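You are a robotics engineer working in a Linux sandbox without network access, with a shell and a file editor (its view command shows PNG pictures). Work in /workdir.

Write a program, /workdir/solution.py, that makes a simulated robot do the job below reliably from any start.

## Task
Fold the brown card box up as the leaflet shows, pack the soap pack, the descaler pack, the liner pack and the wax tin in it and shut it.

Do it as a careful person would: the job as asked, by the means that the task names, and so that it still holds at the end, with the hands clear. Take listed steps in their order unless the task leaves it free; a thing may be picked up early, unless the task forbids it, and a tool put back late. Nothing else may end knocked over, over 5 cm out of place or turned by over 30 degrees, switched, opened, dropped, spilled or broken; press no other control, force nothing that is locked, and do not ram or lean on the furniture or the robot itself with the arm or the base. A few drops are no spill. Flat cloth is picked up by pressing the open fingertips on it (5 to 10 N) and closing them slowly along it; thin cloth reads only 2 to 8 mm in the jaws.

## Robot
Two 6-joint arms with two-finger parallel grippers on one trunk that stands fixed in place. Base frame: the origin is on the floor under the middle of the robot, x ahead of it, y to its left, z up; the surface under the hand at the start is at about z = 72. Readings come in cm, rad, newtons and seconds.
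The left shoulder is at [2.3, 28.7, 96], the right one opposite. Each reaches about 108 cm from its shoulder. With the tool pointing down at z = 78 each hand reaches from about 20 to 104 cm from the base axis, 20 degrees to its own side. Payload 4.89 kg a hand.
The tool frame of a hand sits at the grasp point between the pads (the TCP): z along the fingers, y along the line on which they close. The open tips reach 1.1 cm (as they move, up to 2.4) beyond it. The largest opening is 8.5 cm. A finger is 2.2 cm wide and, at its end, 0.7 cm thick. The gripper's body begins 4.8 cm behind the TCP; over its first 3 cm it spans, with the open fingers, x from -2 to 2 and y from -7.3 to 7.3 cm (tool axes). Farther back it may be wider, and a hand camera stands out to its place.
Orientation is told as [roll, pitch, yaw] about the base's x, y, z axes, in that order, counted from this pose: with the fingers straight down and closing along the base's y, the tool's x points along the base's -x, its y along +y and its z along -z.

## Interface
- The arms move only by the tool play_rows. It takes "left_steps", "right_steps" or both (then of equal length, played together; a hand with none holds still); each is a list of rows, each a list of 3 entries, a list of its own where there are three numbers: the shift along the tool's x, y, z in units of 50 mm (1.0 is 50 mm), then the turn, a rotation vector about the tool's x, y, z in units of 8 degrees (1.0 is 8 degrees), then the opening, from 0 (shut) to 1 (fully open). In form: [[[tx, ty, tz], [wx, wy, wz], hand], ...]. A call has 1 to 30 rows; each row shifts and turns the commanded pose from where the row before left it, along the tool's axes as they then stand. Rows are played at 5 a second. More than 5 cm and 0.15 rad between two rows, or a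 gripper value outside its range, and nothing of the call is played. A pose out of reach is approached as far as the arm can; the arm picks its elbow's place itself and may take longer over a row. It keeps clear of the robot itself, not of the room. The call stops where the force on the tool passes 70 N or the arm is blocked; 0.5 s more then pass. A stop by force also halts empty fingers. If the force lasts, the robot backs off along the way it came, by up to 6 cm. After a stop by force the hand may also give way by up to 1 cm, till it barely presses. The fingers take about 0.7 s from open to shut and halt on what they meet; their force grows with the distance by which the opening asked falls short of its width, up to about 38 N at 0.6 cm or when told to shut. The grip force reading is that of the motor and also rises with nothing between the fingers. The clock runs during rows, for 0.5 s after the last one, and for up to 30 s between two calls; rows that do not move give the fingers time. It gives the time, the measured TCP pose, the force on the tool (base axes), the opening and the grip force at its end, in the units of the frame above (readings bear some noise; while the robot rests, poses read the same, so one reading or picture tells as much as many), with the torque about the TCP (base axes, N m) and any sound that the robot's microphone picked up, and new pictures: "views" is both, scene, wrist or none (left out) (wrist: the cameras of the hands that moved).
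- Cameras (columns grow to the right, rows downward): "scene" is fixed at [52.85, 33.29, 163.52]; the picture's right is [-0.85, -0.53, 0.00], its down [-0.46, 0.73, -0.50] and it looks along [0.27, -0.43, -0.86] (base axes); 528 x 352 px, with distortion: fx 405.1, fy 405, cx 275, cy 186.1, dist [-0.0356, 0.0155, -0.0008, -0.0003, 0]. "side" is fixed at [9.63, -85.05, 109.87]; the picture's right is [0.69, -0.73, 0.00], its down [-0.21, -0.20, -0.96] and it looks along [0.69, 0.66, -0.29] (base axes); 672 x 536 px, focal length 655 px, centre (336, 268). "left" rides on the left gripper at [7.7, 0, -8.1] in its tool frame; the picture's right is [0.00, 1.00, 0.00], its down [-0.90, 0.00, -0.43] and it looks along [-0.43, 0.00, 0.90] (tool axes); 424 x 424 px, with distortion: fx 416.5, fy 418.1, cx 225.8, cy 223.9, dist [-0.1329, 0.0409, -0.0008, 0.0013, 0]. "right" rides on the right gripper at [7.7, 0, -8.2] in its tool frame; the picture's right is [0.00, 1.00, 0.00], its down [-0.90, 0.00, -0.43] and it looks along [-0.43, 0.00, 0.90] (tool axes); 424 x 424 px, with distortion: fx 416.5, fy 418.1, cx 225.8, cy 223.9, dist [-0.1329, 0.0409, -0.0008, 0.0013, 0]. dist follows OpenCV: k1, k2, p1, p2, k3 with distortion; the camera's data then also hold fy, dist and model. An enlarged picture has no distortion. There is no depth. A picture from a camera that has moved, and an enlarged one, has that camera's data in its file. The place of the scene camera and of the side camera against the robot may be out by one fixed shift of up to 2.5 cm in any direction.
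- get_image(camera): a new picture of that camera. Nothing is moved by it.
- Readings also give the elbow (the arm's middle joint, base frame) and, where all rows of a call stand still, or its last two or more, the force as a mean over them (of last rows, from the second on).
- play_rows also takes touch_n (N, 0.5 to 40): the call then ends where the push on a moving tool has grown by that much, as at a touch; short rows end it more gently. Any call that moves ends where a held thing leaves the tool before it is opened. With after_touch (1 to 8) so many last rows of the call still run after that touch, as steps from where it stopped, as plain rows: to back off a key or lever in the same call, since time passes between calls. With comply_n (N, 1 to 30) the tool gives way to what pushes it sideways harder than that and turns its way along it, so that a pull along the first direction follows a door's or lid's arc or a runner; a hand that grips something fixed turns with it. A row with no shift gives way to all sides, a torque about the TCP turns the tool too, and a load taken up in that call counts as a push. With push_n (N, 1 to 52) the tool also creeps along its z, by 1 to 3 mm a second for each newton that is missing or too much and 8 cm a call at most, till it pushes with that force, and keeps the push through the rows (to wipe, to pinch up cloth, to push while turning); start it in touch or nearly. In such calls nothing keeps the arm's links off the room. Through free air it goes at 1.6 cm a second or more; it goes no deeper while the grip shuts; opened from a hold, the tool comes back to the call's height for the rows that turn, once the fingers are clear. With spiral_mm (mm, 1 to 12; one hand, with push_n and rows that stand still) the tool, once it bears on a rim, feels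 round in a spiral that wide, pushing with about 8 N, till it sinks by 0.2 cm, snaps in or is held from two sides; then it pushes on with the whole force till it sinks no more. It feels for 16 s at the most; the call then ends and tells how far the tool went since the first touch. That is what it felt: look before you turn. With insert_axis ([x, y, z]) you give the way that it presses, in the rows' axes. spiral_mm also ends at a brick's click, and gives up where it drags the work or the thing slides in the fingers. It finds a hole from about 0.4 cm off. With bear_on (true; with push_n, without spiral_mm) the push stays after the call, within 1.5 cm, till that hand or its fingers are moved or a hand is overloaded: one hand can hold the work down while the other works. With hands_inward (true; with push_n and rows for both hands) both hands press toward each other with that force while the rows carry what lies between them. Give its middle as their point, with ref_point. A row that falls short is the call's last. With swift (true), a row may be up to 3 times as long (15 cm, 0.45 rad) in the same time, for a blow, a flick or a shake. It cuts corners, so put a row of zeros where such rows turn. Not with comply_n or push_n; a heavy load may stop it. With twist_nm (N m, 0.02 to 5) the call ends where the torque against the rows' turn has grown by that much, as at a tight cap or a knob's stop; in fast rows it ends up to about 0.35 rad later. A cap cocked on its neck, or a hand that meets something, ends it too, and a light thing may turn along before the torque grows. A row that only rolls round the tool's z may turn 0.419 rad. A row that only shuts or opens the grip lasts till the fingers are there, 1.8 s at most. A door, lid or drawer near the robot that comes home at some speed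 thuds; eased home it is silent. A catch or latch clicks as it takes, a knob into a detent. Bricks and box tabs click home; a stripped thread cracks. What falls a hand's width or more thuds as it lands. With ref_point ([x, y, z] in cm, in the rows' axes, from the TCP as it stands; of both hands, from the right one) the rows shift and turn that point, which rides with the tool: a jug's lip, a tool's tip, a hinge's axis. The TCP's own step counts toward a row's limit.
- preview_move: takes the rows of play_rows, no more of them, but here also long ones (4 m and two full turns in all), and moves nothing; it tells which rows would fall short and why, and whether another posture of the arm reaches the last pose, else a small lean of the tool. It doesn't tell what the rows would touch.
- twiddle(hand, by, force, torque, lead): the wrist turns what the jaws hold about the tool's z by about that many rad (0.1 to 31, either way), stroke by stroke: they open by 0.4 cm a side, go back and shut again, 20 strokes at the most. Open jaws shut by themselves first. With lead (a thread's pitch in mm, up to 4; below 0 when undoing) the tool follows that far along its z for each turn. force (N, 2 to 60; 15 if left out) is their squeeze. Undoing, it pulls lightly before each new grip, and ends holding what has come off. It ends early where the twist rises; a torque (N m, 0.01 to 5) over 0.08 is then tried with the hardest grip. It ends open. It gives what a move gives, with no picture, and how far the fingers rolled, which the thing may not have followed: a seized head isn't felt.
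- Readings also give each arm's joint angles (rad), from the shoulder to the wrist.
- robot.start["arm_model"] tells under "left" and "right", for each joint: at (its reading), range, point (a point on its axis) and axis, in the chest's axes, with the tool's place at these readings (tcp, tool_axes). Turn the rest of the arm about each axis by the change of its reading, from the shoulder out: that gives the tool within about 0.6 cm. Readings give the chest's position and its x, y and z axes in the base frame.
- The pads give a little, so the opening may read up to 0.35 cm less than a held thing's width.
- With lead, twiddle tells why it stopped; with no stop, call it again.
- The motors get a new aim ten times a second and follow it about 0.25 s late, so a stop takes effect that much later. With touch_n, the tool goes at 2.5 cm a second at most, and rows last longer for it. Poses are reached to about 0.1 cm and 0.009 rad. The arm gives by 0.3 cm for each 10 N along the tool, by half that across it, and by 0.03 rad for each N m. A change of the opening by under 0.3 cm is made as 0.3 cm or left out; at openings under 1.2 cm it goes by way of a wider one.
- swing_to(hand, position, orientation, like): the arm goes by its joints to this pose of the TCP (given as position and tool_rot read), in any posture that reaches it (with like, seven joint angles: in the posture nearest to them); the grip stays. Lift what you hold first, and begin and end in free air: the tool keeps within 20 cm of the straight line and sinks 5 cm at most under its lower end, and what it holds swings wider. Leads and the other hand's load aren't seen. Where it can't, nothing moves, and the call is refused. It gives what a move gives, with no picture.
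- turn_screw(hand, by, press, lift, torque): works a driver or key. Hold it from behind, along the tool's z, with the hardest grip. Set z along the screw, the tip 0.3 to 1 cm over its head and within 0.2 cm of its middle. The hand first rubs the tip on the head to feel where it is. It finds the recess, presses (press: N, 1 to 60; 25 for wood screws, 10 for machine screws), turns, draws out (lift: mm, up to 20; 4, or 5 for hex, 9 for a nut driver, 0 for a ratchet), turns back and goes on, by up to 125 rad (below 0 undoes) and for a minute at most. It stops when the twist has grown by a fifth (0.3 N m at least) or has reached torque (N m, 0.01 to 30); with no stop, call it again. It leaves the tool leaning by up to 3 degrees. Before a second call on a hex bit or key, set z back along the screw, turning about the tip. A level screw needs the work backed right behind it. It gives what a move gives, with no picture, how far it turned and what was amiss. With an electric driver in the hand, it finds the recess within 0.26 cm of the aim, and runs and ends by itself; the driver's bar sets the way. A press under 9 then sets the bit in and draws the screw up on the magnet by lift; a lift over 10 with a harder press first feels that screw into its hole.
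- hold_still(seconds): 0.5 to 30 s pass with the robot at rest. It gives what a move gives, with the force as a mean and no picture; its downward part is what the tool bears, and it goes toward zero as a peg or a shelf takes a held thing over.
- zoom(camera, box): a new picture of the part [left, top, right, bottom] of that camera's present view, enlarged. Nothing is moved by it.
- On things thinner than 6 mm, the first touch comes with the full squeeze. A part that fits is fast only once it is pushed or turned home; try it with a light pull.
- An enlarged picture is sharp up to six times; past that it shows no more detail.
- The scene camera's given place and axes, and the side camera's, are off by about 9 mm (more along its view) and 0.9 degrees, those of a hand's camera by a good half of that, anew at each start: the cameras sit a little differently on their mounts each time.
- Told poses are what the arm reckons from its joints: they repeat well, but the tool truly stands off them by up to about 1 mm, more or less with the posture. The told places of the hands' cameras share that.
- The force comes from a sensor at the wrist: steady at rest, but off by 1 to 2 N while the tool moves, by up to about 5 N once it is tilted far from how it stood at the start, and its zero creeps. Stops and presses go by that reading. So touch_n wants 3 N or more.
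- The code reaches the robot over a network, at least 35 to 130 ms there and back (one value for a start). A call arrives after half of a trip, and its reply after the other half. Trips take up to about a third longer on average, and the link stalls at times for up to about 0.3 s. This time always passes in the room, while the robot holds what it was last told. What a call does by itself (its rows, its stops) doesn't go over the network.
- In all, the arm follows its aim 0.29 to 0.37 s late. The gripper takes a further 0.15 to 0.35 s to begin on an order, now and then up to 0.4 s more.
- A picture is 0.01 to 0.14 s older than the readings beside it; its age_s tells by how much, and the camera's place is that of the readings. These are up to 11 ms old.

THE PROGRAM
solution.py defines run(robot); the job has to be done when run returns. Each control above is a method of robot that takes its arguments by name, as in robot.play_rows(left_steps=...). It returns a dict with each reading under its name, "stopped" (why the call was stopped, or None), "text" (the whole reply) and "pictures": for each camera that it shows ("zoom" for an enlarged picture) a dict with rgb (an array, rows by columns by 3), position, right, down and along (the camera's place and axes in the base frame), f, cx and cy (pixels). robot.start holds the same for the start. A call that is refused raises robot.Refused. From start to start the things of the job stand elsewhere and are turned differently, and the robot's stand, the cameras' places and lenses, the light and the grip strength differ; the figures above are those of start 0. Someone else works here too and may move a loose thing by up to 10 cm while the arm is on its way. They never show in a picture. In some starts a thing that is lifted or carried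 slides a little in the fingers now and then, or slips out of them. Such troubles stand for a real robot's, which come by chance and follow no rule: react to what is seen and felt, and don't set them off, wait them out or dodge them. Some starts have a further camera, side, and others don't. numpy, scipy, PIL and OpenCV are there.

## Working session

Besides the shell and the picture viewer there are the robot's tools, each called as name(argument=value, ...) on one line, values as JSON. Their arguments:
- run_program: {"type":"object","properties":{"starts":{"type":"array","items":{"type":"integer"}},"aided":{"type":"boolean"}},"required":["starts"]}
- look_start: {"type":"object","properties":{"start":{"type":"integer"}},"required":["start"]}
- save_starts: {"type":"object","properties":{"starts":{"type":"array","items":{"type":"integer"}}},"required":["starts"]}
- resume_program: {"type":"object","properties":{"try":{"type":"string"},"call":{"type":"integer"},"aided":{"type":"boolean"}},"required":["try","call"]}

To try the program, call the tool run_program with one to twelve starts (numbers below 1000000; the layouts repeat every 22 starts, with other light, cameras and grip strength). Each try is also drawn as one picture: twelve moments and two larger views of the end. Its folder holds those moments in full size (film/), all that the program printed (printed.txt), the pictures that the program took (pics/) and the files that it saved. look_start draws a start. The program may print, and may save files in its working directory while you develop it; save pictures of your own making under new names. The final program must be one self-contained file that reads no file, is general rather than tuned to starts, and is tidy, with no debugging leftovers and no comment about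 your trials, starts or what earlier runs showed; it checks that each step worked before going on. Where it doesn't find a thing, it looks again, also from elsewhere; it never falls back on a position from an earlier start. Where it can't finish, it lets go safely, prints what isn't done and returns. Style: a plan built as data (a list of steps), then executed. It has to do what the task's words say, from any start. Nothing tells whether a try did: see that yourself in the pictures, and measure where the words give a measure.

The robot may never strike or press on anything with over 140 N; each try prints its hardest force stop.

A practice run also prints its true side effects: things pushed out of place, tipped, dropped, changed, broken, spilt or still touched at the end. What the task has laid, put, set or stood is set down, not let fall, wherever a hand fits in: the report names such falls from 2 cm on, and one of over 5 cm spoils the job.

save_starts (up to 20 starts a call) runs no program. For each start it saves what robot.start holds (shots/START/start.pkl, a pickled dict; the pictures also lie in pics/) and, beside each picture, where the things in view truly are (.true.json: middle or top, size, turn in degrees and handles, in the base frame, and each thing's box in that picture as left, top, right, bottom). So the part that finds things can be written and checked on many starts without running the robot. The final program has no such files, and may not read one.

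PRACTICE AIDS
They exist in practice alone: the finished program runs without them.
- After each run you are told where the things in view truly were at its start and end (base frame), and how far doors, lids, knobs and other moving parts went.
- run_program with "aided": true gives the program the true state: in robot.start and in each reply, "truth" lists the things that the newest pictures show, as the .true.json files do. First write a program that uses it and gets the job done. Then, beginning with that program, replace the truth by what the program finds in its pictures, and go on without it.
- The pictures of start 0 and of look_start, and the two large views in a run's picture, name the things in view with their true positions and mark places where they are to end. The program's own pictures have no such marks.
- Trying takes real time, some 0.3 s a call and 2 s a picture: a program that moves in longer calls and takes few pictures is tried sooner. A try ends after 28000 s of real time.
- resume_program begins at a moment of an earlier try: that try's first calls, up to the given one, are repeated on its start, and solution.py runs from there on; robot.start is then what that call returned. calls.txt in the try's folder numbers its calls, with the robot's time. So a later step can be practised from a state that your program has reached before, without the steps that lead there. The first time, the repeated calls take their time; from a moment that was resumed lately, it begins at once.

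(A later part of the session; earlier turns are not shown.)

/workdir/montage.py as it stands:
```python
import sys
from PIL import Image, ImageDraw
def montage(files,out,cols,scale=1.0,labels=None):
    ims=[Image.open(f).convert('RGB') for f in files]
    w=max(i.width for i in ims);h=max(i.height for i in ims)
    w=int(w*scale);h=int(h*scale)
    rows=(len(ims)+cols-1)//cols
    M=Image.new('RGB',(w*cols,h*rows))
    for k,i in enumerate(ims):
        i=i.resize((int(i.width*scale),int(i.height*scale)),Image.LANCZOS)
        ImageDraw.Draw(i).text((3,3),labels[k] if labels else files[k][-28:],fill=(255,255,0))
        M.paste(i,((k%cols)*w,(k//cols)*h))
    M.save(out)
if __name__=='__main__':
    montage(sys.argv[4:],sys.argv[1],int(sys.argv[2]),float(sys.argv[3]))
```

run_program(starts=[124,125,126,127,128,129,130,131,132,133,134,135])

```text
start 124: the program ran to its end; ended at 899 s after 337 calls; force stops 0; side effects: none; picture: runs/054_start124/film.png
truly, at the start (base frame, cm): brown card box middle [61.3, -37.3, 72.1], turned 72.0 degrees; soap pack middle [67.3, 5.7, 73.0], turned -158.0 degrees; brown card box inside top [61.1, -37.2, 72.3], turned 72.0 degrees; descaler pack middle [75.0, -12.2, 72.9], turned -63.0 degrees; liner pack middle [66.5, -15.5, 73.0], turned -63.0 degrees; wax tin middle [66.7, -5.5, 72.9], turned -19.0 degrees; brown card box back wall middle [51.0, -33.8, 72.1], turned to -0.0 degrees (shut 90.0, open 0.0); brown card box left back ear middle [47.5, -44.4, 72.1], turned to 0.0 degrees (shut 90.0, open 0.0); brown card box left side middle [57.8, -47.8, 72.1], turned to 0.0 degrees (shut 90.0, open 0.0); brown card box lid middle [41.2, -30.5, 72.1], turned to 0.0 degrees (shut 90.0, open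 0.0); brown card box left lid wing middle [37.7, -40.0, 72.1], turned to 0.0 degrees (shut 90.0, open 0.0); brown card box right back ear middle [54.5, -23.3, 72.1], turned to 0.0 degrees (shut 90.0, open 0.0); brown card box right side middle [64.8, -26.7, 72.1], turned to 0.0 degrees (shut 90.0, open 0.0); brown card box front wall middle [71.6, -40.7, 72.1], turned to -0.0 degrees (shut 90.0, open 0.0); brown card box right lid wing middle [44.0, -20.9, 72.1], turned to 0.0 degrees (shut 90.0, open 0.0); brown card box left front ear middle [68.2, -51.3, 72.1], turned to -0.0 degrees (shut 90.0, open 0.0)
truly, at the end (base frame, cm): brown card box middle [59.1, -13.9, 72.1], turned -177.0 degrees; soap pack middle [56.1, -17.5, 73.3], turned -87.0 degrees; brown card box inside top [59.1, -14.1, 72.3], turned -177.0 degrees; descaler pack middle [62.3, -17.2, 73.2], turned 3.0 degrees; liner pack middle [62.6, -10.9, 73.3], turned -87.0 degrees; wax tin middle [55.8, -10.5, 73.2], turned -78.0 degrees; lift rod middle [58.4, 29.7, 82.8], turned -90.0 degrees; yellow tray middle [39.6, 32.0, 73.4], turned -90.0 degrees; pedal lever middle [41.4, 49.0, 72.8], turned -90.0 degrees; rod stand middle [58.3, 29.5, 75.0], turned -90.0 degrees; hinge bracket middle [62.6, 39.7, 74.0], turned -90.0 degrees; hinge pin middle [60.3, 50.8, 72.8], turned -90.0 degrees
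truly, parts that move: brown card box back wall turns from 90 (shut) to 0 (open) degrees: -0 at the start, -0.8 to 90.6 on the way, 87.8 at the end; brown card box left back ear turns from 90 (shut) to 0 (open) degrees: 0 at the start, -70.3 to 172 on the way, 92.4 at the end; brown card box left side turns from 90 (shut) to 0 (open) degrees: 0 at the start, 0 to 158.7 on the way, 89.5 at the end; brown card box lid turns from 90 (shut) to 0 (open) degrees: 0 at the start, -0.9 to 93.9 on the way, 93.9 at the end; brown card box left lid wing turns from 90 (shut) to 0 (open) degrees: 0 at the start, 0 to 172 on the way, 100.3 at the end; brown card box right back ear turns from 90 (shut) to 0 (open) degrees: 0 at the start, -69.4 to 172 on the way, 91.8 at the end; brown card box right side turns from 90 (shut) to 0 (open) degrees: 0 at the start, 0 to 158.3 on the way, 89.5 at the end; brown card box front wall turns from 90 (shut) to 0 (open) degrees: -0 at the start, -0.1 to 90.9 on the way, 89.5 at the end
The box is folded, packed and shut.

start 125: the program ran to its end; ended at 921 s after 341 calls; force stops 0; side effects: none; picture: runs/054_start125/film.png
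truly, at the start (base frame, cm): brown card box middle [82.3, -26.1, 72.1], turned -140.0 degrees; soap pack middle [63.3, -5.1, 73.0], turned -116.0 degrees; brown card box inside top [82.4, -26.3, 72.3], turned -140.0 degrees; descaler pack middle [80.4, 20.2, 72.9], turned -82.0 degrees; liner pack middle [77.1, 4.7, 73.0], turned 14.0 degrees; wax tin middle [65.5, 10.6, 72.9], turned -94.0 degrees; lift rod middle [63.4, 39.7, 82.8], turned -90.0 degrees; rod stand middle [63.3, 39.5, 75.0], turned -90.0 degrees; brown card box right front ear middle [66.7, -25.0, 72.1], turned to -0.0 degrees (shut 90.0, open 0.0); brown card box right side middle [73.8, -33.4, 72.1], turned to 0.0 degrees (shut 90.0, open 0.0); brown card box front wall middle [75.2, -17.9, 72.1], turned to -0.0 degrees (shut 90.0, open 0.0); brown card box wall top middle [73.4, -15.7, 72.1], turned to -0.0 degrees (shut 90.0, open 0.0); brown card box inner wall middle [71.7, -13.7, 72.1], turned to 0.0 degrees (shut 90.0, open 0.0); brown card box right back ear middle [80.9, -41.6, 72.1], turned to 0.0 degrees (shut 90.0, open 0.0); brown card box back wall middle [89.4, -34.4, 72.1], turned to -0.0 degrees (shut 90.0, open 0.0); leaflet middle [99.2, 12.0, 85.3], turned -90.0 degrees
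truly, at the end (base frame, cm): brown card box middle [58.7, -19.9, 72.1], turned -177.0 degrees; soap pack middle [55.8, -23.5, 73.3], turned 93.0 degrees; brown card box inside top [58.7, -20.1, 72.3], turned -177.0 degrees; descaler pack middle [62.2, -23.1, 73.2], turned 3.0 degrees; liner pack middle [62.3, -16.9, 73.3], turned -86.0 degrees; wax tin middle [55.7, -16.6, 73.2], turned -150.0 degrees; lift rod middle [63.4, 39.7, 82.8], turned -90.0 degrees; yellow tray middle [44.6, 42.0, 73.4], turned -90.0 degrees; rod stand middle [63.3, 39.5, 75.0], turned -90.0 degrees; pedal lever middle [46.4, 59.0, 72.8], turned -90.0 degrees; pedal pad middle [59.8, 49.5, 72.5], turned -90.0 degrees
truly, parts that move: brown card box right front ear turns from 90 (shut) to 0 (open) degrees: -0 at the start, -68.1 to 139.7 on the way, 89.6 at the end; brown card box right side turns from 90 (shut) to 0 (open) degrees: 0 at the start, 0 to 158.4 on the way, 89.6 at the end; brown card box front wall turns from 90 (shut) to 0 (open) degrees: -0 at the start, -0.1 to 91.5 on the way, 89.5 at the end; brown card box wall top turns from 90 (shut) to 0 (open) degrees: -0 at the start, -0.1 to 81.5 on the way, 80.2 at the end; brown card box inner wall turns from 90 (shut) to 0 (open) degrees: 0 at the start, 0 to 146.3 on the way, 98.9 at the end; brown card box right back ear turns from 90 (shut) to 0 (open) degrees: 0 at the start, -68.1 to 172 on the way, 89.6 at the end; brown card box back wall turns from 90 (shut) to 0 (open) degrees: -0 at the start, -0.1 to 90.6 on the way, 87.6 at the end; brown card box left side turns from 90 (shut) to 0 (open) degrees: 0 at the start, 0 to 158.5 on the way, 89.6 at the end
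raise the front wall and lock it over the ears: the inner wall is not folded against the front wall
The box is folded, packed and shut.

start 126: the program ran to its end; ended at 864 s after 322 calls; force stops 0; side effects: none; picture: runs/054_start126/film.png
truly, at the start (base frame, cm): brown card box middle [73.5, -22.5, 72.1], turned 139.0 degrees; soap pack middle [71.7, 1.4, 73.0], turned -123.0 degrees; brown card box inside top [73.4, -22.6, 72.3], turned 139.0 degrees; descaler pack middle [74.2, 14.6, 72.9], turned -113.0 degrees; liner pack middle [87.2, 7.9, 73.0], turned -8.0 degrees; wax tin middle [97.0, -8.8, 72.9], turned 117.0 degrees; brown card box right back ear middle [58.0, -23.5, 72.1], turned to 0.0 degrees (shut 90.0, open 0.0); brown card box right lid wing middle [51.8, -32.2, 72.1], turned to 0.0 degrees (shut 90.0, open 0.0); brown card box back wall middle [66.4, -30.7, 72.1], turned to -0.0 degrees (shut 90.0, open 0.0); brown card box right side middle [65.1, -15.2, 72.1], turned to 0.0 degrees (shut 90.0, open 0.0); brown card box lid middle [59.7, -38.6, 72.1], turned to 0.0 degrees (shut 90.0, open 0.0); brown card box lid flap middle [53.2, -46.1, 72.1], turned to 0.0 degrees (shut 90.0, open 0.0); brown card box left back ear middle [74.9, -37.9, 72.1], turned to 0.0 degrees (shut 90.0, open 0.0); brown card box left lid wing middle [67.1, -45.4, 72.1], turned to 0.0 degrees (shut 90.0, open 0.0); lift rod middle [78.4, 39.7, 82.8], turned -90.0 degrees; brown card box right front ear middle [72.2, -6.9, 72.1], turned to -0.0 degrees (shut 90.0, open 0.0)
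truly, at the end (base frame, cm): brown card box middle [62.1, -19.8, 72.1], turned -179.0 degrees; soap pack middle [59.2, -23.2, 73.3], turned 91.0 degrees; brown card box inside top [62.1, -20.0, 72.3], turned -179.0 degrees; descaler pack middle [65.3, -23.4, 73.2], turned -179.0 degrees; liner pack middle [65.6, -17.0, 73.3], turned -89.0 degrees; wax tin middle [59.0, -16.4, 73.2], turned 57.0 degrees; yellow tray middle [59.6, 42.0, 73.4], turned -90.0 degrees; lift rod middle [78.4, 39.7, 82.8], turned -90.0 degrees
truly, parts that move: brown card box right back ear turns from 90 (shut) to 0 (open) degrees: 0 at the start, -72.3 to 172 on the way, 89.5 at the end; brown card box right lid wing turns from 90 (shut) to 0 (open) degrees: 0 at the start, 0 to 172 on the way, 98.1 at the end; brown card box back wall turns from 90 (shut) to 0 (open) degrees: -0 at the start, -1.1 to 90.6 on the way, 87.6 at the end; brown card box right side turns from 90 (shut) to 0 (open) degrees: 0 at the start, 0 to 159.2 on the way, 89.6 at the end; brown card box lid turns from 90 (shut) to 0 (open) degrees: 0 at the start, -0.9 to 94.6 on the way, 94.6 at the end; brown card box lid flap turns from 90 (shut) to 0 (open) degrees: 0 at the start, 0 to 102 on the way, 84.8 at the end; brown card box left back ear turns from 90 (shut) to 0 (open) degrees: 0 at the start, -72.4 to 172 on the way, 89.5 at the end; brown card box left lid wing turns from 90 (shut) to 0 (open) degrees: 0 at the start, 0 to 172 on the way, 100.1 at the end
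The box is folded, packed and shut.

start 127: the program ran to its end; ended at 890 s after 340 calls; force stops 0; side effects: none; picture: runs/054_start127/film.png
truly, at the start (base frame, cm): brown card box middle [82.7, -30.2, 72.1], turned 86.0 degrees; soap pack middle [94.8, -3.5, 73.0], turned 86.0 degrees; brown card box inside top [82.5, -30.2, 72.3], turned 86.0 degrees; descaler pack middle [75.8, -10.2, 72.9], turned -101.0 degrees; liner pack middle [86.4, -3.4, 73.0], turned -74.0 degrees; wax tin middle [78.6, -1.1, 72.9], turned -89.0 degrees; yellow tray middle [64.6, 27.0, 73.4], turned -90.0 degrees; brown card box left lid wing middle [60.5, -38.8, 72.1], turned to 0.0 degrees (shut 90.0, open 0.0); lift rod middle [83.4, 24.7, 82.8], turned -90.0 degrees; brown card box left back ear middle [71.1, -40.5, 72.1], turned to 0.0 degrees (shut 90.0, open 0.0); brown card box lid middle [61.5, -28.8, 72.1], turned to 0.0 degrees (shut 90.0, open 0.0); brown card box back wall middle [71.8, -29.5, 72.1], turned to -0.0 degrees (shut 90.0, open 0.0); brown card box left side middle [81.9, -41.3, 72.1], turned to 0.0 degrees (shut 90.0, open 0.0); brown card box lid flap middle [51.6, -28.1, 72.1], turned to 0.0 degrees (shut 90.0, open 0.0); rod stand middle [83.3, 24.5, 75.0], turned -90.0 degrees; brown card box right lid wing middle [61.9, -18.7, 72.1], turned to 0.0 degrees (shut 90.0, open 0.0)
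truly, at the end (base frame, cm): brown card box middle [68.6, -14.8, 72.1], turned -177.0 degrees; soap pack middle [65.4, -18.2, 73.3], turned -87.0 degrees; brown card box inside top [68.6, -14.9, 72.3], turned -177.0 degrees; descaler pack middle [72.1, -18.0, 73.2], turned -177.0 degrees; liner pack middle [72.2, -11.8, 73.3], turned -87.0 degrees; wax tin middle [65.5, -11.5, 73.2], turned -58.0 degrees
truly, parts that move: brown card box left lid wing turns from 90 (shut) to 0 (open) degrees: 0 at the start, 0 to 172 on the way, 100 at the end; brown card box left back ear turns from 90 (shut) to 0 (open) degrees: 0 at the start, -62.6 to 172 on the way, 89.9 at the end; brown card box lid turns from 90 (shut) to 0 (open) degrees: 0 at the start, -0.9 to 94.7 on the way, 94.7 at the end; brown card box back wall turns from 90 (shut) to 0 (open) degrees: -0 at the start, -1.1 to 90.6 on the way, 87.7 at the end; brown card box left side turns from 90 (shut) to 0 (open) degrees: 0 at the start, 0 to 156.6 on the way, 89.6 at the end; brown card box lid flap turns from 90 (shut) to 0 (open) degrees: 0 at the start, 0 to 99.7 on the way, 85 at the end; brown card box right lid wing turns from 90 (shut) to 0 (open) degrees: 0 at the start, 0 to 172 on the way, 99.7 at the end; brown card box right back ear turns from 90 (shut) to 0 (open) degrees: 0 at the start, -71.1 to 172 on the way, 89.9 at the end
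The box is folded, packed and shut.

start 128: the program ran to its end; ended at 905 s after 333 calls; force stops 0; side effects: none; picture: runs/054_start128/film.png
truly, at the start (base frame, cm): brown card box middle [81.4, -25.3, 72.1], turned 146.0 degrees; soap pack middle [63.1, -2.3, 73.0], turned 129.0 degrees; brown card box inside top [81.3, -25.4, 72.3], turned 146.0 degrees; descaler pack middle [92.8, 14.7, 72.9], turned 179.0 degrees; liner pack middle [94.2, -0.7, 73.0], turned 158.0 degrees; wax tin middle [80.3, 13.3, 72.9], turned 25.0 degrees; lift rod middle [78.4, 39.7, 82.8], turned -90.0 degrees; brown card box right lid wing middle [61.1, -37.7, 72.1], turned to 0.0 degrees (shut 90.0, open 0.0); brown card box right back ear middle [66.2, -28.2, 72.1], turned to 0.0 degrees (shut 90.0, open 0.0); brown card box lid middle [69.7, -43.0, 72.1], turned to 0.0 degrees (shut 90.0, open 0.0); brown card box back wall middle [75.4, -34.4, 72.1], turned to -0.0 degrees (shut 90.0, open 0.0); rod stand middle [78.3, 39.5, 75.0], turned -90.0 degrees; yellow tray middle [59.6, 42.0, 73.4], turned -90.0 degrees; brown card box lid flap middle [64.2, -51.2, 72.1], turned to 0.0 degrees (shut 90.0, open 0.0); brown card box right side middle [72.1, -19.2, 72.1], turned to 0.0 degrees (shut 90.0, open 0.0); brown card box left lid wing middle [77.9, -48.8, 72.1], turned to 0.0 degrees (shut 90.0, open 0.0)
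truly, at the end (base frame, cm): brown card box middle [61.9, -20.1, 72.1], turned -180.0 degrees; soap pack middle [58.5, -23.4, 73.3], turned 90.0 degrees; brown card box inside top [61.9, -20.2, 72.3], turned -180.0 degrees; descaler pack middle [65.1, -23.5, 73.2], turned -180.0 degrees; liner pack middle [65.3, -17.2, 73.3], turned 90.0 degrees; wax tin middle [58.6, -16.7, 73.2], turned -64.0 degrees; yellow tray middle [59.6, 42.0, 73.4], turned -90.0 degrees; lift rod middle [78.4, 39.7, 82.8], turned -90.0 degrees
truly, parts that move: brown card box right lid wing turns from 90 (shut) to 0 (open) degrees: 0 at the start, 0 to 172 on the way, 99.7 at the end; brown card box right back ear turns from 90 (shut) to 0 (open) degrees: 0 at the start, -72.3 to 172 on the way, 89.9 at the end; brown card box lid turns from 90 (shut) to 0 (open) degrees: 0 at the start, -1 to 94.7 on the way, 94.7 at the end; brown card box back wall turns from 90 (shut) to 0 (open) degrees: -0 at the start, -1 to 90.6 on the way, 87.7 at the end; brown card box lid flap turns from 90 (shut) to 0 (open) degrees: 0 at the start, 0 to 102.3 on the way, 85 at the end; brown card box right side turns from 90 (shut) to 0 (open) degrees: 0 at the start, 0 to 159.2 on the way, 89.6 at the end; brown card box left lid wing turns from 90 (shut) to 0 (open) degrees: 0 at the start, 0 to 172 on the way, 100 at the end; brown card box right front ear turns from 90 (shut) to 0 (open) degrees: -0 at the start, -72.3 to 142.7 on the way, 89.6 at the end
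The box is folded, packed and shut.

start 129: the program ran to its end; ended at 968 s after 376 calls; force stops 0; side effects: none; picture: runs/054_start129/film.png
truly, at the start (base frame, cm): brown card box middle [68.2, -33.9, 72.1], turned 89.0 degrees; soap pack middle [69.3, 7.5, 73.0], turned 69.0 degrees; brown card box inside top [68.1, -33.9, 72.3], turned 89.0 degrees; descaler pack middle [61.5, -8.7, 72.9], turned -130.0 degrees; liner pack middle [74.6, -11.0, 73.0], turned -22.0 degrees; wax tin middle [79.3, 3.6, 72.9], turned 56.0 degrees; lift rod middle [73.4, 24.7, 82.8], turned -90.0 degrees; brown card box left side middle [68.0, -45.0, 72.1], turned to 0.0 degrees (shut 90.0, open 0.0); brown card box front wall middle [79.1, -34.2, 72.1], turned to -0.0 degrees (shut 90.0, open 0.0); brown card box left front ear middle [78.9, -45.3, 72.1], turned to -0.0 degrees (shut 90.0, open 0.0); brown card box back wall middle [57.4, -33.6, 72.1], turned to -0.0 degrees (shut 90.0, open 0.0); yellow tray middle [54.6, 27.0, 73.4], turned -90.0 degrees; brown card box wall top middle [81.9, -34.2, 72.1], turned to -0.0 degrees (shut 90.0, open 0.0); brown card box left back ear middle [57.1, -44.7, 72.1], turned to 0.0 degrees (shut 90.0, open 0.0); brown card box right side middle [68.5, -22.8, 72.1], turned to 0.0 degrees (shut 90.0, open 0.0); brown card box inner wall middle [84.6, -34.3, 72.1], turned to -0.0 degrees (shut 90.0, open 0.0)
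truly, at the end (base frame, cm): brown card box middle [60.2, -20.6, 72.1], turned -177.0 degrees; soap pack middle [57.2, -24.0, 73.3], turned 93.0 degrees; brown card box inside top [60.3, -20.7, 72.3], turned -177.0 degrees; descaler pack middle [63.5, -23.8, 73.2], turned -177.0 degrees; liner pack middle [63.7, -17.7, 73.3], turned 93.0 degrees; wax tin middle [56.9, -17.3, 73.2], turned 162.0 degrees; pedal lever middle [56.4, 44.0, 72.8], turned -90.0 degrees; yellow tray middle [54.6, 27.0, 73.4], turned -90.0 degrees; lift rod middle [73.4, 24.7, 82.8], turned -90.0 degrees
truly, parts that move: brown card box left side turns from 90 (shut) to 0 (open) degrees: 0 at the start, 0 to 154.3 on the way, 89.7 at the end; brown card box front wall turns from 90 (shut) to 0 (open) degrees: -0 at the start, -0.1 to 91.5 on the way, 89.5 at the end; brown card box left front ear turns from 90 (shut) to 0 (open) degrees: -0 at the start, -53.5 to 142 on the way, 89.6 at the end; brown card box back wall turns from 90 (shut) to 0 (open) degrees: -0 at the start, -0.3 to 90.6 on the way, 87.9 at the end; brown card box wall top turns from 90 (shut) to 0 (open) degrees: -0 at the start, -0 to 81.3 on the way, 80 at the end; brown card box left back ear turns from 90 (shut) to 0 (open) degrees: 0 at the start, -53.5 to 172 on the way, 92.5 at the end; brown card box right side turns from 90 (shut) to 0 (open) degrees: 0 at the start, 0 to 158.8 on the way, 89.7 at the end; brown card box inner wall turns from 90 (shut) to 0 (open) degrees: -0 at the start, -0 to 149 on the way, 99 at the end
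pack the descaler pack: stopped in row 7 (left hand): the held thing left the tool; the commanded pose is now the measured one
pack the wax tin: stopped in row 12 (right hand): the held thing left the tool; the commanded pose is now the measured one
The box is folded, packed and shut.

start 130: the program ran to its end; ended at 859 s after 326 calls; force stops 0; side effects: none; picture: runs/054_start130/film.png
truly, at the start (base frame, cm): brown card box middle [77.1, -26.7, 72.1], turned -133.0 degrees; soap pack middle [84.8, 4.0, 73.0], turned 134.0 degrees; brown card box inside top [77.2, -26.9, 72.3], turned -133.0 degrees; descaler pack middle [100.7, 4.5, 72.9], turned 61.0 degrees; liner pack middle [71.0, -2.1, 73.0], turned -8.0 degrees; wax tin middle [84.5, 17.6, 72.9], turned -133.0 degrees; lift rod middle [83.4, 34.7, 82.8], turned -90.0 degrees; yellow tray middle [64.6, 37.0, 73.4], turned -90.0 degrees; brown card box right side middle [69.5, -34.9, 72.1], turned to 0.0 degrees (shut 90.0, open 0.0); brown card box right back ear middle [77.4, -42.2, 72.1], turned to 0.0 degrees (shut 90.0, open 0.0); rod stand middle [83.3, 34.5, 75.0], turned -90.0 degrees; brown card box right front ear middle [61.5, -27.4, 72.1], turned to -0.0 degrees (shut 90.0, open 0.0); brown card box back wall middle [85.1, -34.2, 72.1], turned to -0.0 degrees (shut 90.0, open 0.0); pedal pad middle [79.8, 44.5, 72.5], turned -90.0 degrees; brown card box front wall middle [69.1, -19.3, 72.1], turned to -0.0 degrees (shut 90.0, open 0.0); brown card box right lid wing middle [86.0, -48.8, 72.1], turned to 0.0 degrees (shut 90.0, open 0.0)
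truly, at the end (base frame, cm): brown card box middle [67.1, -16.1, 72.1], turned -178.0 degrees; soap pack middle [64.0, -19.6, 73.3], turned 92.0 degrees; brown card box inside top [67.1, -16.3, 72.3], turned -178.0 degrees; descaler pack middle [70.5, -19.6, 73.2], turned 2.0 degrees; liner pack middle [70.5, -13.3, 73.3], turned 92.0 degrees; wax tin middle [63.9, -12.8, 73.2], turned 139.0 degrees
truly, parts that move: brown card box right side turns from 90 (shut) to 0 (open) degrees: 0 at the start, 0 to 159.8 on the way, 89.5 at the end; brown card box right back ear turns from 90 (shut) to 0 (open) degrees: 0 at the start, -74.4 to 172 on the way, 89.8 at the end; brown card box right front ear turns from 90 (shut) to 0 (open) degrees: -0 at the start, -74.4 to 142.6 on the way, 89.6 at the end; brown card box back wall turns from 90 (shut) to 0 (open) degrees: -0 at the start, -0.6 to 90.6 on the way, 87.6 at the end; brown card box front wall turns from 90 (shut) to 0 (open) degrees: -0 at the start, -0.1 to 91.4 on the way, 89.5 at the end; brown card box right lid wing turns from 90 (shut) to 0 (open) degrees: 0 at the start, 0 to 172 on the way, 99.6 at the end; brown card box left side turns from 90 (shut) to 0 (open) degrees: 0 at the start, 0 to 158.1 on the way, 89.5 at the end; brown card box left front ear turns from 90 (shut) to 0 (open) degrees: -0 at the start, -68 to 142.8 on the way, 89.6 at the end
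The box is folded, packed and shut.

start 131: the program ran to its end; ended at 835 s after 317 calls; force stops 0; side effects: none; picture: runs/054_start131/film.png
truly, at the start (base frame, cm): brown card box middle [61.6, -32.6, 72.1], turned 84.0 degrees; soap pack middle [75.6, -8.1, 73.0], turned -140.0 degrees; brown card box inside top [61.5, -32.6, 72.3], turned 84.0 degrees; descaler pack middle [68.2, 4.9, 72.9], turned -147.0 degrees; liner pack middle [87.9, -9.6, 73.0], turned 62.0 degrees; wax tin middle [86.1, -19.4, 72.9], turned 55.0 degrees; brown card box left side middle [60.5, -43.7, 72.1], turned to -0.0 degrees (shut 90.0, open 0.0); brown card box front wall middle [72.5, -33.7, 72.1], turned to -0.0 degrees (shut 90.0, open 0.0); brown card box back wall middle [50.8, -31.5, 72.1], turned to -0.0 degrees (shut 90.0, open 0.0); lift rod middle [73.4, 24.7, 82.8], turned -90.0 degrees; brown card box left front ear middle [71.4, -44.8, 72.1], turned to -0.0 degrees (shut 90.0, open 0.0); brown card box wall top middle [75.2, -34.0, 72.1], turned to 0.0 degrees (shut 90.0, open 0.0); brown card box left back ear middle [49.7, -42.5, 72.1], turned to 0.0 degrees (shut 90.0, open 0.0); brown card box right side middle [62.8, -21.5, 72.1], turned to -0.0 degrees (shut 90.0, open 0.0); brown card box inner wall middle [78.0, -34.3, 72.1], turned to 0.0 degrees (shut 90.0, open 0.0); brown card box right front ear middle [73.7, -22.7, 72.1], turned to -0.0 degrees (shut 90.0, open 0.0)
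truly, at the end (base frame, cm): brown card box middle [57.7, -22.5, 72.1], turned 180.0 degrees; soap pack middle [54.4, -26.2, 73.3], turned -90.0 degrees; brown card box inside top [57.7, -22.7, 72.3], turned 180.0 degrees; descaler pack middle [60.7, -26.3, 73.2], turned 180.0 degrees; liner pack middle [61.4, -20.1, 73.3], turned 90.0 degrees; wax tin middle [54.7, -19.5, 73.2], turned 144.0 degrees; pedal lever middle [56.4, 44.0, 72.8], turned -90.0 degrees; yellow tray middle [54.6, 27.0, 73.4], turned -90.0 degrees; lift rod middle [73.4, 24.7, 82.8], turned -90.0 degrees; brown card box right back ear middle [51.8, -30.5, 74.6], turned to 92.6 degrees (shut 90.0, open 0.0)
truly, parts that move: brown card box left side turns from 90 (shut) to 0 (open) degrees: -0 at the start, -0 to 159.2 on the way, 89.7 at the end; brown card box front wall turns from 90 (shut) to 0 (open) degrees: -0 at the start, -0.1 to 91.5 on the way, 89.5 at the end; brown card box back wall turns from 90 (shut) to 0 (open) degrees: -0 at the start, -0.9 to 90.6 on the way, 87.9 at the end; brown card box left front ear turns from 90 (shut) to 0 (open) degrees: -0 at the start, -72.2 to 142.9 on the way, 89.6 at the end; brown card box wall top turns from 90 (shut) to 0 (open) degrees: 0 at the start, 0 to 81.2 on the way, 79.4 at the end; brown card box left back ear turns from 90 (shut) to 0 (open) degrees: 0 at the start, -72.1 to 172 on the way, 92.9 at the end; brown card box right side turns from 90 (shut) to 0 (open) degrees: -0 at the start, -0 to 159 on the way, 89.7 at the end; brown card box inner wall turns from 90 (shut) to 0 (open) degrees: 0 at the start, 0 to 149.5 on the way, 99.6 at the end
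The box is folded, packed and shut.

start 132: the program ran to its end; ended at 929 s after 363 calls; force stops 0; side effects: none; picture: runs/054_start132/film.png
truly, at the start (base frame, cm): brown card box middle [74.9, -30.8, 72.1], turned -167.0 degrees; soap pack middle [94.6, -8.9, 73.0], turned -178.0 degrees; brown card box inside top [75.0, -31.0, 72.3], turned -167.0 degrees; descaler pack middle [78.9, 8.4, 72.9], turned -95.0 degrees; liner pack middle [63.4, 17.0, 73.0], turned 164.0 degrees; wax tin middle [91.1, 12.2, 72.9], turned -28.0 degrees; brown card box right back ear middle [66.5, -43.8, 72.1], turned to 0.0 degrees (shut 90.0, open 0.0); brown card box right side middle [64.1, -33.3, 72.1], turned to 0.0 degrees (shut 90.0, open 0.0); brown card box right lid wing middle [69.9, -54.1, 72.1], turned to 0.0 degrees (shut 90.0, open 0.0); brown card box back wall middle [77.4, -41.4, 72.1], turned to -0.0 degrees (shut 90.0, open 0.0); brown card box right front ear middle [61.6, -22.6, 72.1], turned to -0.0 degrees (shut 90.0, open 0.0); brown card box lid middle [79.7, -51.5, 72.1], turned to 0.0 degrees (shut 90.0, open 0.0); lift rod middle [73.4, 34.7, 82.8], turned -90.0 degrees; brown card box front wall middle [72.5, -20.2, 72.1], turned to -0.0 degrees (shut 90.0, open 0.0); brown card box wall top middle [71.8, -17.5, 72.1], turned to -0.0 degrees (shut 90.0, open 0.0); brown card box left back ear middle [88.2, -38.8, 72.1], turned to 0.0 degrees (shut 90.0, open 0.0)
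truly, at the end (base frame, cm): brown card box middle [60.4, -22.8, 72.1], turned -179.0 degrees; soap pack middle [57.1, -26.2, 73.3], turned -89.0 degrees; brown card box inside top [60.4, -22.9, 72.3], turned -179.0 degrees; descaler pack middle [63.4, -26.1, 73.2], turned -179.0 degrees; liner pack middle [63.9, -20.1, 73.3], turned -90.0 degrees; wax tin middle [57.3, -19.6, 73.2], turned 4.0 degrees; lift rod middle [73.4, 34.7, 82.8], turned -90.0 degrees; yellow tray middle [54.6, 37.0, 73.4], turned -90.0 degrees; brown card box right back ear middle [54.6, -30.9, 74.6], turned to 89.8 degrees (shut 90.0, open 0.0)
truly, parts that move: brown card box right back ear turns from 90 (shut) to 0 (open) degrees: 0 at the start, -72.3 to 172 on the way, 89.8 at the end; brown card box right side turns from 90 (shut) to 0 (open) degrees: 0 at the start, 0 to 159.5 on the way, 89.5 at the end; brown card box right lid wing turns from 90 (shut) to 0 (open) degrees: 0 at the start, 0 to 172 on the way, 99.9 at the end; brown card box back wall turns from 90 (shut) to 0 (open) degrees: -0 at the start, -0.1 to 90.6 on the way, 87.6 at the end; brown card box right front ear turns from 90 (shut) to 0 (open) degrees: -0 at the start, -72.4 to 142.2 on the way, 89.6 at the end; brown card box lid turns from 90 (shut) to 0 (open) degrees: 0 at the start, -1 to 94.1 on the way, 94.1 at the end; brown card box front wall turns from 90 (shut) to 0 (open) degrees: -0 at the start, -0.1 to 91.6 on the way, 89.5 at the end; brown card box wall top turns from 90 (shut) to 0 (open) degrees: -0 at the start, -0.2 to 80.6 on the way, 79.6 at the end
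pack the descaler pack: stopped in row 10 (right hand): the held thing left the tool; the commanded pose is now the measured one
pack the wax tin: stopped in row 16 (left hand): the held thing left the tool; the commanded pose is now the measured one
The box is folded, packed and shut.

start 133: the program ran to its end; ended at 900 s after 341 calls; force stops 0; side effects: none; picture: runs/054_start133/film.png
truly, at the start (base frame, cm): brown card box middle [87.0, -21.6, 72.1], turned 165.0 degrees; soap pack middle [87.3, 23.4, 73.0], turned -46.0 degrees; brown card box inside top [87.0, -21.8, 72.3], turned 165.0 degrees; descaler pack middle [72.5, 2.0, 72.9], turned -104.0 degrees; liner pack middle [91.1, 10.1, 73.0], turned 64.0 degrees; wax tin middle [63.6, 8.2, 72.9], turned -126.0 degrees; brown card box right lid wing middle [71.6, -39.7, 72.1], turned to 0.0 degrees (shut 90.0, open 0.0); brown card box right back ear middle [73.5, -29.1, 72.1], turned to 0.0 degrees (shut 90.0, open 0.0); brown card box lid middle [81.4, -42.1, 72.1], turned to 0.0 degrees (shut 90.0, open 0.0); brown card box back wall middle [84.1, -32.1, 72.1], turned to -0.0 degrees (shut 90.0, open 0.0); brown card box right side middle [76.3, -18.7, 72.1], turned to 0.0 degrees (shut 90.0, open 0.0); brown card box lid flap middle [78.8, -51.6, 72.1], turned to 0.0 degrees (shut 90.0, open 0.0); brown card box left lid wing middle [91.0, -45.1, 72.1], turned to 0.0 degrees (shut 90.0, open 0.0); brown card box left back ear middle [94.9, -35.0, 72.1], turned to 0.0 degrees (shut 90.0, open 0.0); cloth clip middle [81.3, -60.0, 73.0], turned -90.0 degrees; brown card box right front ear middle [79.2, -8.1, 72.1], turned to -0.0 degrees (shut 90.0, open 0.0)
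truly, at the end (base frame, cm): brown card box middle [67.1, -16.5, 72.1], turned -178.0 degrees; soap pack middle [63.8, -20.0, 73.3], turned -88.0 degrees; brown card box inside top [67.1, -16.6, 72.3], turned -178.0 degrees; descaler pack middle [70.5, -19.9, 73.2], turned 2.0 degrees; liner pack middle [70.6, -13.8, 73.3], turned -88.0 degrees; wax tin middle [63.9, -13.3, 73.2], turned 137.0 degrees
truly, parts that move: brown card box right lid wing turns from 90 (shut) to 0 (open) degrees: 0 at the start, 0 to 172 on the way, 99.5 at the end; brown card box right back ear turns from 90 (shut) to 0 (open) degrees: 0 at the start, -70.2 to 172 on the way, 89.8 at the end; brown card box lid turns from 90 (shut) to 0 (open) degrees: 0 at the start, -0.9 to 94.7 on the way, 94.7 at the end; brown card box back wall turns from 90 (shut) to 0 (open) degrees: -0 at the start, -0.2 to 90.6 on the way, 87.7 at the end; brown card box right side turns from 90 (shut) to 0 (open) degrees: 0 at the start, 0 to 158.5 on the way, 89.6 at the end; brown card box lid flap turns from 90 (shut) to 0 (open) degrees: 0 at the start, 0 to 102.7 on the way, 85 at the end; brown card box left lid wing turns from 90 (shut) to 0 (open) degrees: 0 at the start, 0 to 172 on the way, 100.2 at the end; brown card box left back ear turns from 90 (shut) to 0 (open) degrees: 0 at the start, -49.6 to 172 on the way, 89.8 at the end
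The box is folded, packed and shut.

start 134: the program ran to its end; ended at 978 s after 368 calls; force stops 0; side effects: none; picture: runs/054_start134/film.png
truly, at the start (base frame, cm): brown card box middle [75.0, -24.9, 72.1], turned 8.0 degrees; soap pack middle [97.0, 12.1, 73.0], turned 79.0 degrees; brown card box inside top [74.9, -24.7, 72.3], turned 8.0 degrees; descaler pack middle [80.9, 14.4, 72.9], turned 138.0 degrees; liner pack middle [97.4, -10.2, 73.0], turned -82.0 degrees; wax tin middle [91.6, 2.2, 72.9], turned -103.0 degrees; brown card box left front ear middle [65.4, -37.3, 72.1], turned to -0.0 degrees (shut 90.0, open 0.0); lift rod middle [83.4, 34.7, 82.8], turned -90.0 degrees; brown card box left side middle [63.9, -26.4, 72.1], turned to 0.0 degrees (shut 90.0, open 0.0); brown card box lid flap middle [70.8, 5.9, 72.1], turned to 0.0 degrees (shut 90.0, open 0.0); brown card box front wall middle [76.4, -35.7, 72.1], turned to -0.0 degrees (shut 90.0, open 0.0); brown card box wall top middle [76.8, -38.5, 72.1], turned to -0.0 degrees (shut 90.0, open 0.0); brown card box inner wall middle [77.1, -41.2, 72.1], turned to 0.0 degrees (shut 90.0, open 0.0); yellow tray middle [64.6, 37.0, 73.4], turned -90.0 degrees; brown card box left back ear middle [62.5, -15.7, 72.1], turned to 0.0 degrees (shut 90.0, open 0.0); brown card box lid middle [72.1, -3.9, 72.1], turned to 0.0 degrees (shut 90.0, open 0.0)
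truly, at the end (base frame, cm): brown card box middle [67.3, -16.5, 72.1], turned -178.0 degrees; soap pack middle [64.3, -19.9, 73.3], turned 92.0 degrees; brown card box inside top [67.3, -16.7, 72.3], turned -178.0 degrees; descaler pack middle [70.6, -19.8, 73.2], turned -177.0 degrees; liner pack middle [70.8, -13.6, 73.3], turned 92.0 degrees; wax tin middle [64.2, -13.4, 73.2], turned -10.0 degrees
truly, parts that move: brown card box left front ear turns from 90 (shut) to 0 (open) degrees: -0 at the start, -52.7 to 141 on the way, 89.6 at the end; brown card box left side turns from 90 (shut) to 0 (open) degrees: 0 at the start, 0 to 153.6 on the way, 89.7 at the end; brown card box lid flap turns from 90 (shut) to 0 (open) degrees: 0 at the start, 0 to 101.5 on the way, 85.3 at the end; brown card box front wall turns from 90 (shut) to 0 (open) degrees: -0 at the start, -0.1 to 91.5 on the way, 89.5 at the end; brown card box wall top turns from 90 (shut) to 0 (open) degrees: -0 at the start, -0.3 to 80.4 on the way, 78.7 at the end; brown card box inner wall turns from 90 (shut) to 0 (open) degrees: 0 at the start, 0 to 148.1 on the way, 100.3 at the end; brown card box left back ear turns from 90 (shut) to 0 (open) degrees: 0 at the start, -52.7 to 172 on the way, 92.6 at the end; brown card box lid turns from 90 (shut) to 0 (open) degrees: 0 at the start, -1 to 94.5 on the way, 94.5 at the end
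pack the wax tin: stopped in row 7 (right hand): the held thing left the tool; the commanded pose is now the measured one
The box is folded, packed and shut.

start 135: the program ran to its end; ended at 854 s after 319 calls; force stops 0; side effects: none; picture: runs/054_start135/film.png
truly, at the start (base frame, cm): brown card box middle [77.5, -35.2, 72.1], turned 77.0 degrees; soap pack middle [62.6, -4.1, 73.0], turned -155.0 degrees; brown card box inside top [77.3, -35.2, 72.3], turned 77.0 degrees; descaler pack middle [61.6, 13.8, 72.9], turned 161.0 degrees; liner pack middle [74.3, -2.6, 73.0], turned -65.0 degrees; wax tin middle [92.4, -9.7, 72.9], turned -175.0 degrees; brown card box left lid wing middle [54.2, -40.0, 72.1], turned to 0.0 degrees (shut 90.0, open 0.0); brown card box lid flap middle [47.2, -28.0, 72.1], turned to 0.0 degrees (shut 90.0, open 0.0); brown card box lid middle [56.9, -30.3, 72.1], turned to 0.0 degrees (shut 90.0, open 0.0); brown card box left back ear middle [64.4, -43.5, 72.1], turned to 0.0 degrees (shut 90.0, open 0.0); lift rod middle [73.4, 34.7, 82.8], turned -90.0 degrees; brown card box back wall middle [66.9, -32.7, 72.1], turned to -0.0 degrees (shut 90.0, open 0.0); brown card box right lid wing middle [58.9, -20.4, 72.1], turned to 0.0 degrees (shut 90.0, open 0.0); brown card box right back ear middle [69.6, -21.9, 72.1], turned to 0.0 degrees (shut 90.0, open 0.0); brown card box left side middle [74.9, -46.1, 72.1], turned to 0.0 degrees (shut 90.0, open 0.0); rod stand middle [73.3, 34.5, 75.0], turned -90.0 degrees
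truly, at the end (base frame, cm): brown card box middle [60.3, -22.1, 72.1], turned -178.0 degrees; soap pack middle [57.0, -25.6, 73.3], turned 92.0 degrees; brown card box inside top [60.3, -22.2, 72.3], turned -178.0 degrees; descaler pack middle [63.6, -25.6, 73.2], turned -178.0 degrees; liner pack middle [63.7, -19.3, 73.3], turned -88.0 degrees; wax tin middle [57.1, -18.8, 73.2], turned -76.0 degrees; lift rod middle [73.4, 34.7, 82.8], turned -90.0 degrees; yellow tray middle [54.6, 37.0, 73.4], turned -90.0 degrees; pedal lever middle [56.4, 54.0, 72.8], turned -90.0 degrees
truly, parts that move: brown card box left lid wing turns from 90 (shut) to 0 (open) degrees: 0 at the start, 0 to 172 on the way, 100.3 at the end; brown card box lid flap turns from 90 (shut) to 0 (open) degrees: 0 at the start, 0 to 104.1 on the way, 85.9 at the end; brown card box lid turns from 90 (shut) to 0 (open) degrees: 0 at the start, -1.2 to 93.9 on the way, 93.9 at the end; brown card box left back ear turns from 90 (shut) to 0 (open) degrees: 0 at the start, -69.9 to 172 on the way, 90.8 at the end; brown card box back wall turns from 90 (shut) to 0 (open) degrees: -0 at the start, -0.3 to 90.6 on the way, 87.8 at the end; brown card box right lid wing turns from 90 (shut) to 0 (open) degrees: 0 at the start, 0 to 172 on the way, 99.7 at the end; brown card box right back ear turns from 90 (shut) to 0 (open) degrees: 0 at the start, -70.8 to 172 on the way, 92.1 at the end; brown card box left side turns from 90 (shut) to 0 (open) degrees: 0 at the start, 0 to 158.4 on the way, 89.5 at the end
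The box is folded, packed and shut.
```

```bash
cd /workdir && cp solution.py solution_054.py && rm -rf src_054 && cp -r src src_054; python3 - <<'EOF'
import glob
from montage import montage
S=range(124,136)
montage([sorted(glob.glob(f'runs/054_start{s}/pics/*_right.png'))[-1] for s in S],'v/end054_close.png',6,0.5,[str(s) for s in S])
EOF
awk '/== raise the front wall/{p=1} /== square/{p=0} p' runs/052_start83/log.txt | grep -vE "image|fit " | cut -c1-210 | head -14; echo; awk '/== raise the front wall/{p=1} /== square/{p=0} p' runs/052_start77/log.txt | grep -vE "image|fit " | cut -c1-210 | head -11
```

```text
== raise the front wall and lock it over the ears
143 t=361 14rows |r [-0.08  4.92  2.09] F[-1  1  1] g=0.0/23  box[ 0.  -0.1  0.1] 
145 t=364 11rows |r [-0.1   4.93  0.67] F[ 7 -4 40] g=0.0/21  
146 t=371 25rows |l [  0.02 -12.89   3.63] F[-1 -1  0] g=8.53/0 |r [-0.17  4.96  0.67] F[ 6 -2 40] g=0.0/21  box[-0.1  0.1  0.1] 
147 t=376 23rows |l [ 0.04 -7.61  5.77] F[-1 -3  2] g=8.53/0 |r [-0.29  5.35  0.66] F[ 5  7 38] g=0.0/21 fw=6 iw=141 lfe=79 rfe=79 wt=7 box[-0.2  0.5  0.1] 
148 t=380 16rows |l [-0.05 -6.74  5.29] F[-1  5  9] g=4.4/0 |r [-0.31  5.31  0.66] F[ 4  6 38] g=0.0/21 fw=-0 iw=124 lfe=76 rfe=74 wt=1 
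149 t=383 12rows |l [-0.1  -6.84  3.28] F[0 0 0] g=3.56/0 |r [-0.32  5.29  0.66] F[ 4  5 38] g=0.0/21 fw=3 iw=81 
150 t=386 11rows |l [-0.09 -7.28  2.46] F[1 0 1] g=2.48/0 |r [-0.35  5.27  0.67] F[ 3  5 38] g=0.0/21  
151 t=389 11rows |l [-0.09 -8.02  1.99] F[1 1 1] g=0.92/0 |r [-0.35  5.26  0.67] F[ 3  4 38] g=0.0/21  
152 t=392 9rows |l [-0.11 -7.86  1.94] F[1 1 1] g=0.0/22 |r [-0.36  5.25  0.67] F[ 3  4 38] g=0.0/21  
153 t=395 11rows |l [-0.08 -7.88  8.85] F[2 1 0] g=0.0/22 |r [-0.37  5.24  0.67] F[ 2  4 38] g=0.0/21  
154 t=398 11rows |l [-0.12 -7.83  8.76] F[2 1 0] g=0.0/22 |r [-0.34  8.24  6.98] F[0 0 0] g=0.0/23  
155 t=403 20rows  
158 t=409 20rows  box[-0.   0.  -0.2] 

== raise the front wall and lock it over the ears
123 t=315 14rows |r [-0.03  4.95  1.96] F[-2  1  2] g=0.0/36  box[-0.  -0.   0.2] 
125 t=318 11rows |r [-0.05  4.97  0.65] F[11 -1 42] g=0.0/35  
126 t=325 25rows |l [  0.04 -12.81   3.66] F[-3 -1  1] g=8.47/0 |r [-0.14  4.97  0.69] F[ 9 -1 42] g=0.0/36  
127 t=330 23rows |l [-0.01 -7.48  5.64] F[-1 -4  1] g=8.51/2 |r [-0.31  5.45  0.65] F[ 5 11 40] g=0.0/35 fw=44 ls=76 rs=76 box[-0.3  0.6  0.2] 
128 t=334 16rows |l [-0.14 -6.87  5.01] F[-1 -2  2] g=4.6/1 |r [-0.33  5.42  0.65] F[ 4 10 40] g=0.0/35 fw=85 iw=76 lfe=88 rfe=88 
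129 t=338 12rows |l [-0.15 -6.37  4.91] F[ 7  0 30] g=3.8/9 |r [-0.35  5.4   0.65] F[ 2  9 39] g=0.0/35 fw=92 iw=86 lfe=99 ls=78 rfe=99 rs=78 wt=5 
130 t=341 11rows |l [-0.22 -6.83  3.43] F[ 8  4 34] g=2.36/7 |r [-0.37  5.42  0.72] F[ 2  9 38] g=0.0/35 fw=90 iw=120 lfe=90 ls=85 rfe=90 rs=85 wt=19 ['stopped in row 11 (left hand): the held thing left the too
131 t=343 1rows |l [-0.23 -6.94  2.98] F[1 3 6] g=2.6/2 |r [-0.43  5.38  0.68] F[ 3  8 43] g=0.0/35 iw=123 wt=21 
132 t=346 11rows |l [-0.23 -7.54  2.43] F[ 2 11  6] g=1.08/10 |r [-0.4   5.28  0.66] F[ 4  4 42] g=0.0/35 ls=87 rs=87 wt=53 box[-0.4  0.4  0.2] 
133 t=349 9rows |l [-0.22 -7.64  2.37] F[1 3 4] g=0.91/45 |r [-0.4   5.26  0.66] F[ 4  4 42] g=0.0/34 iw=120 wt=59 
```

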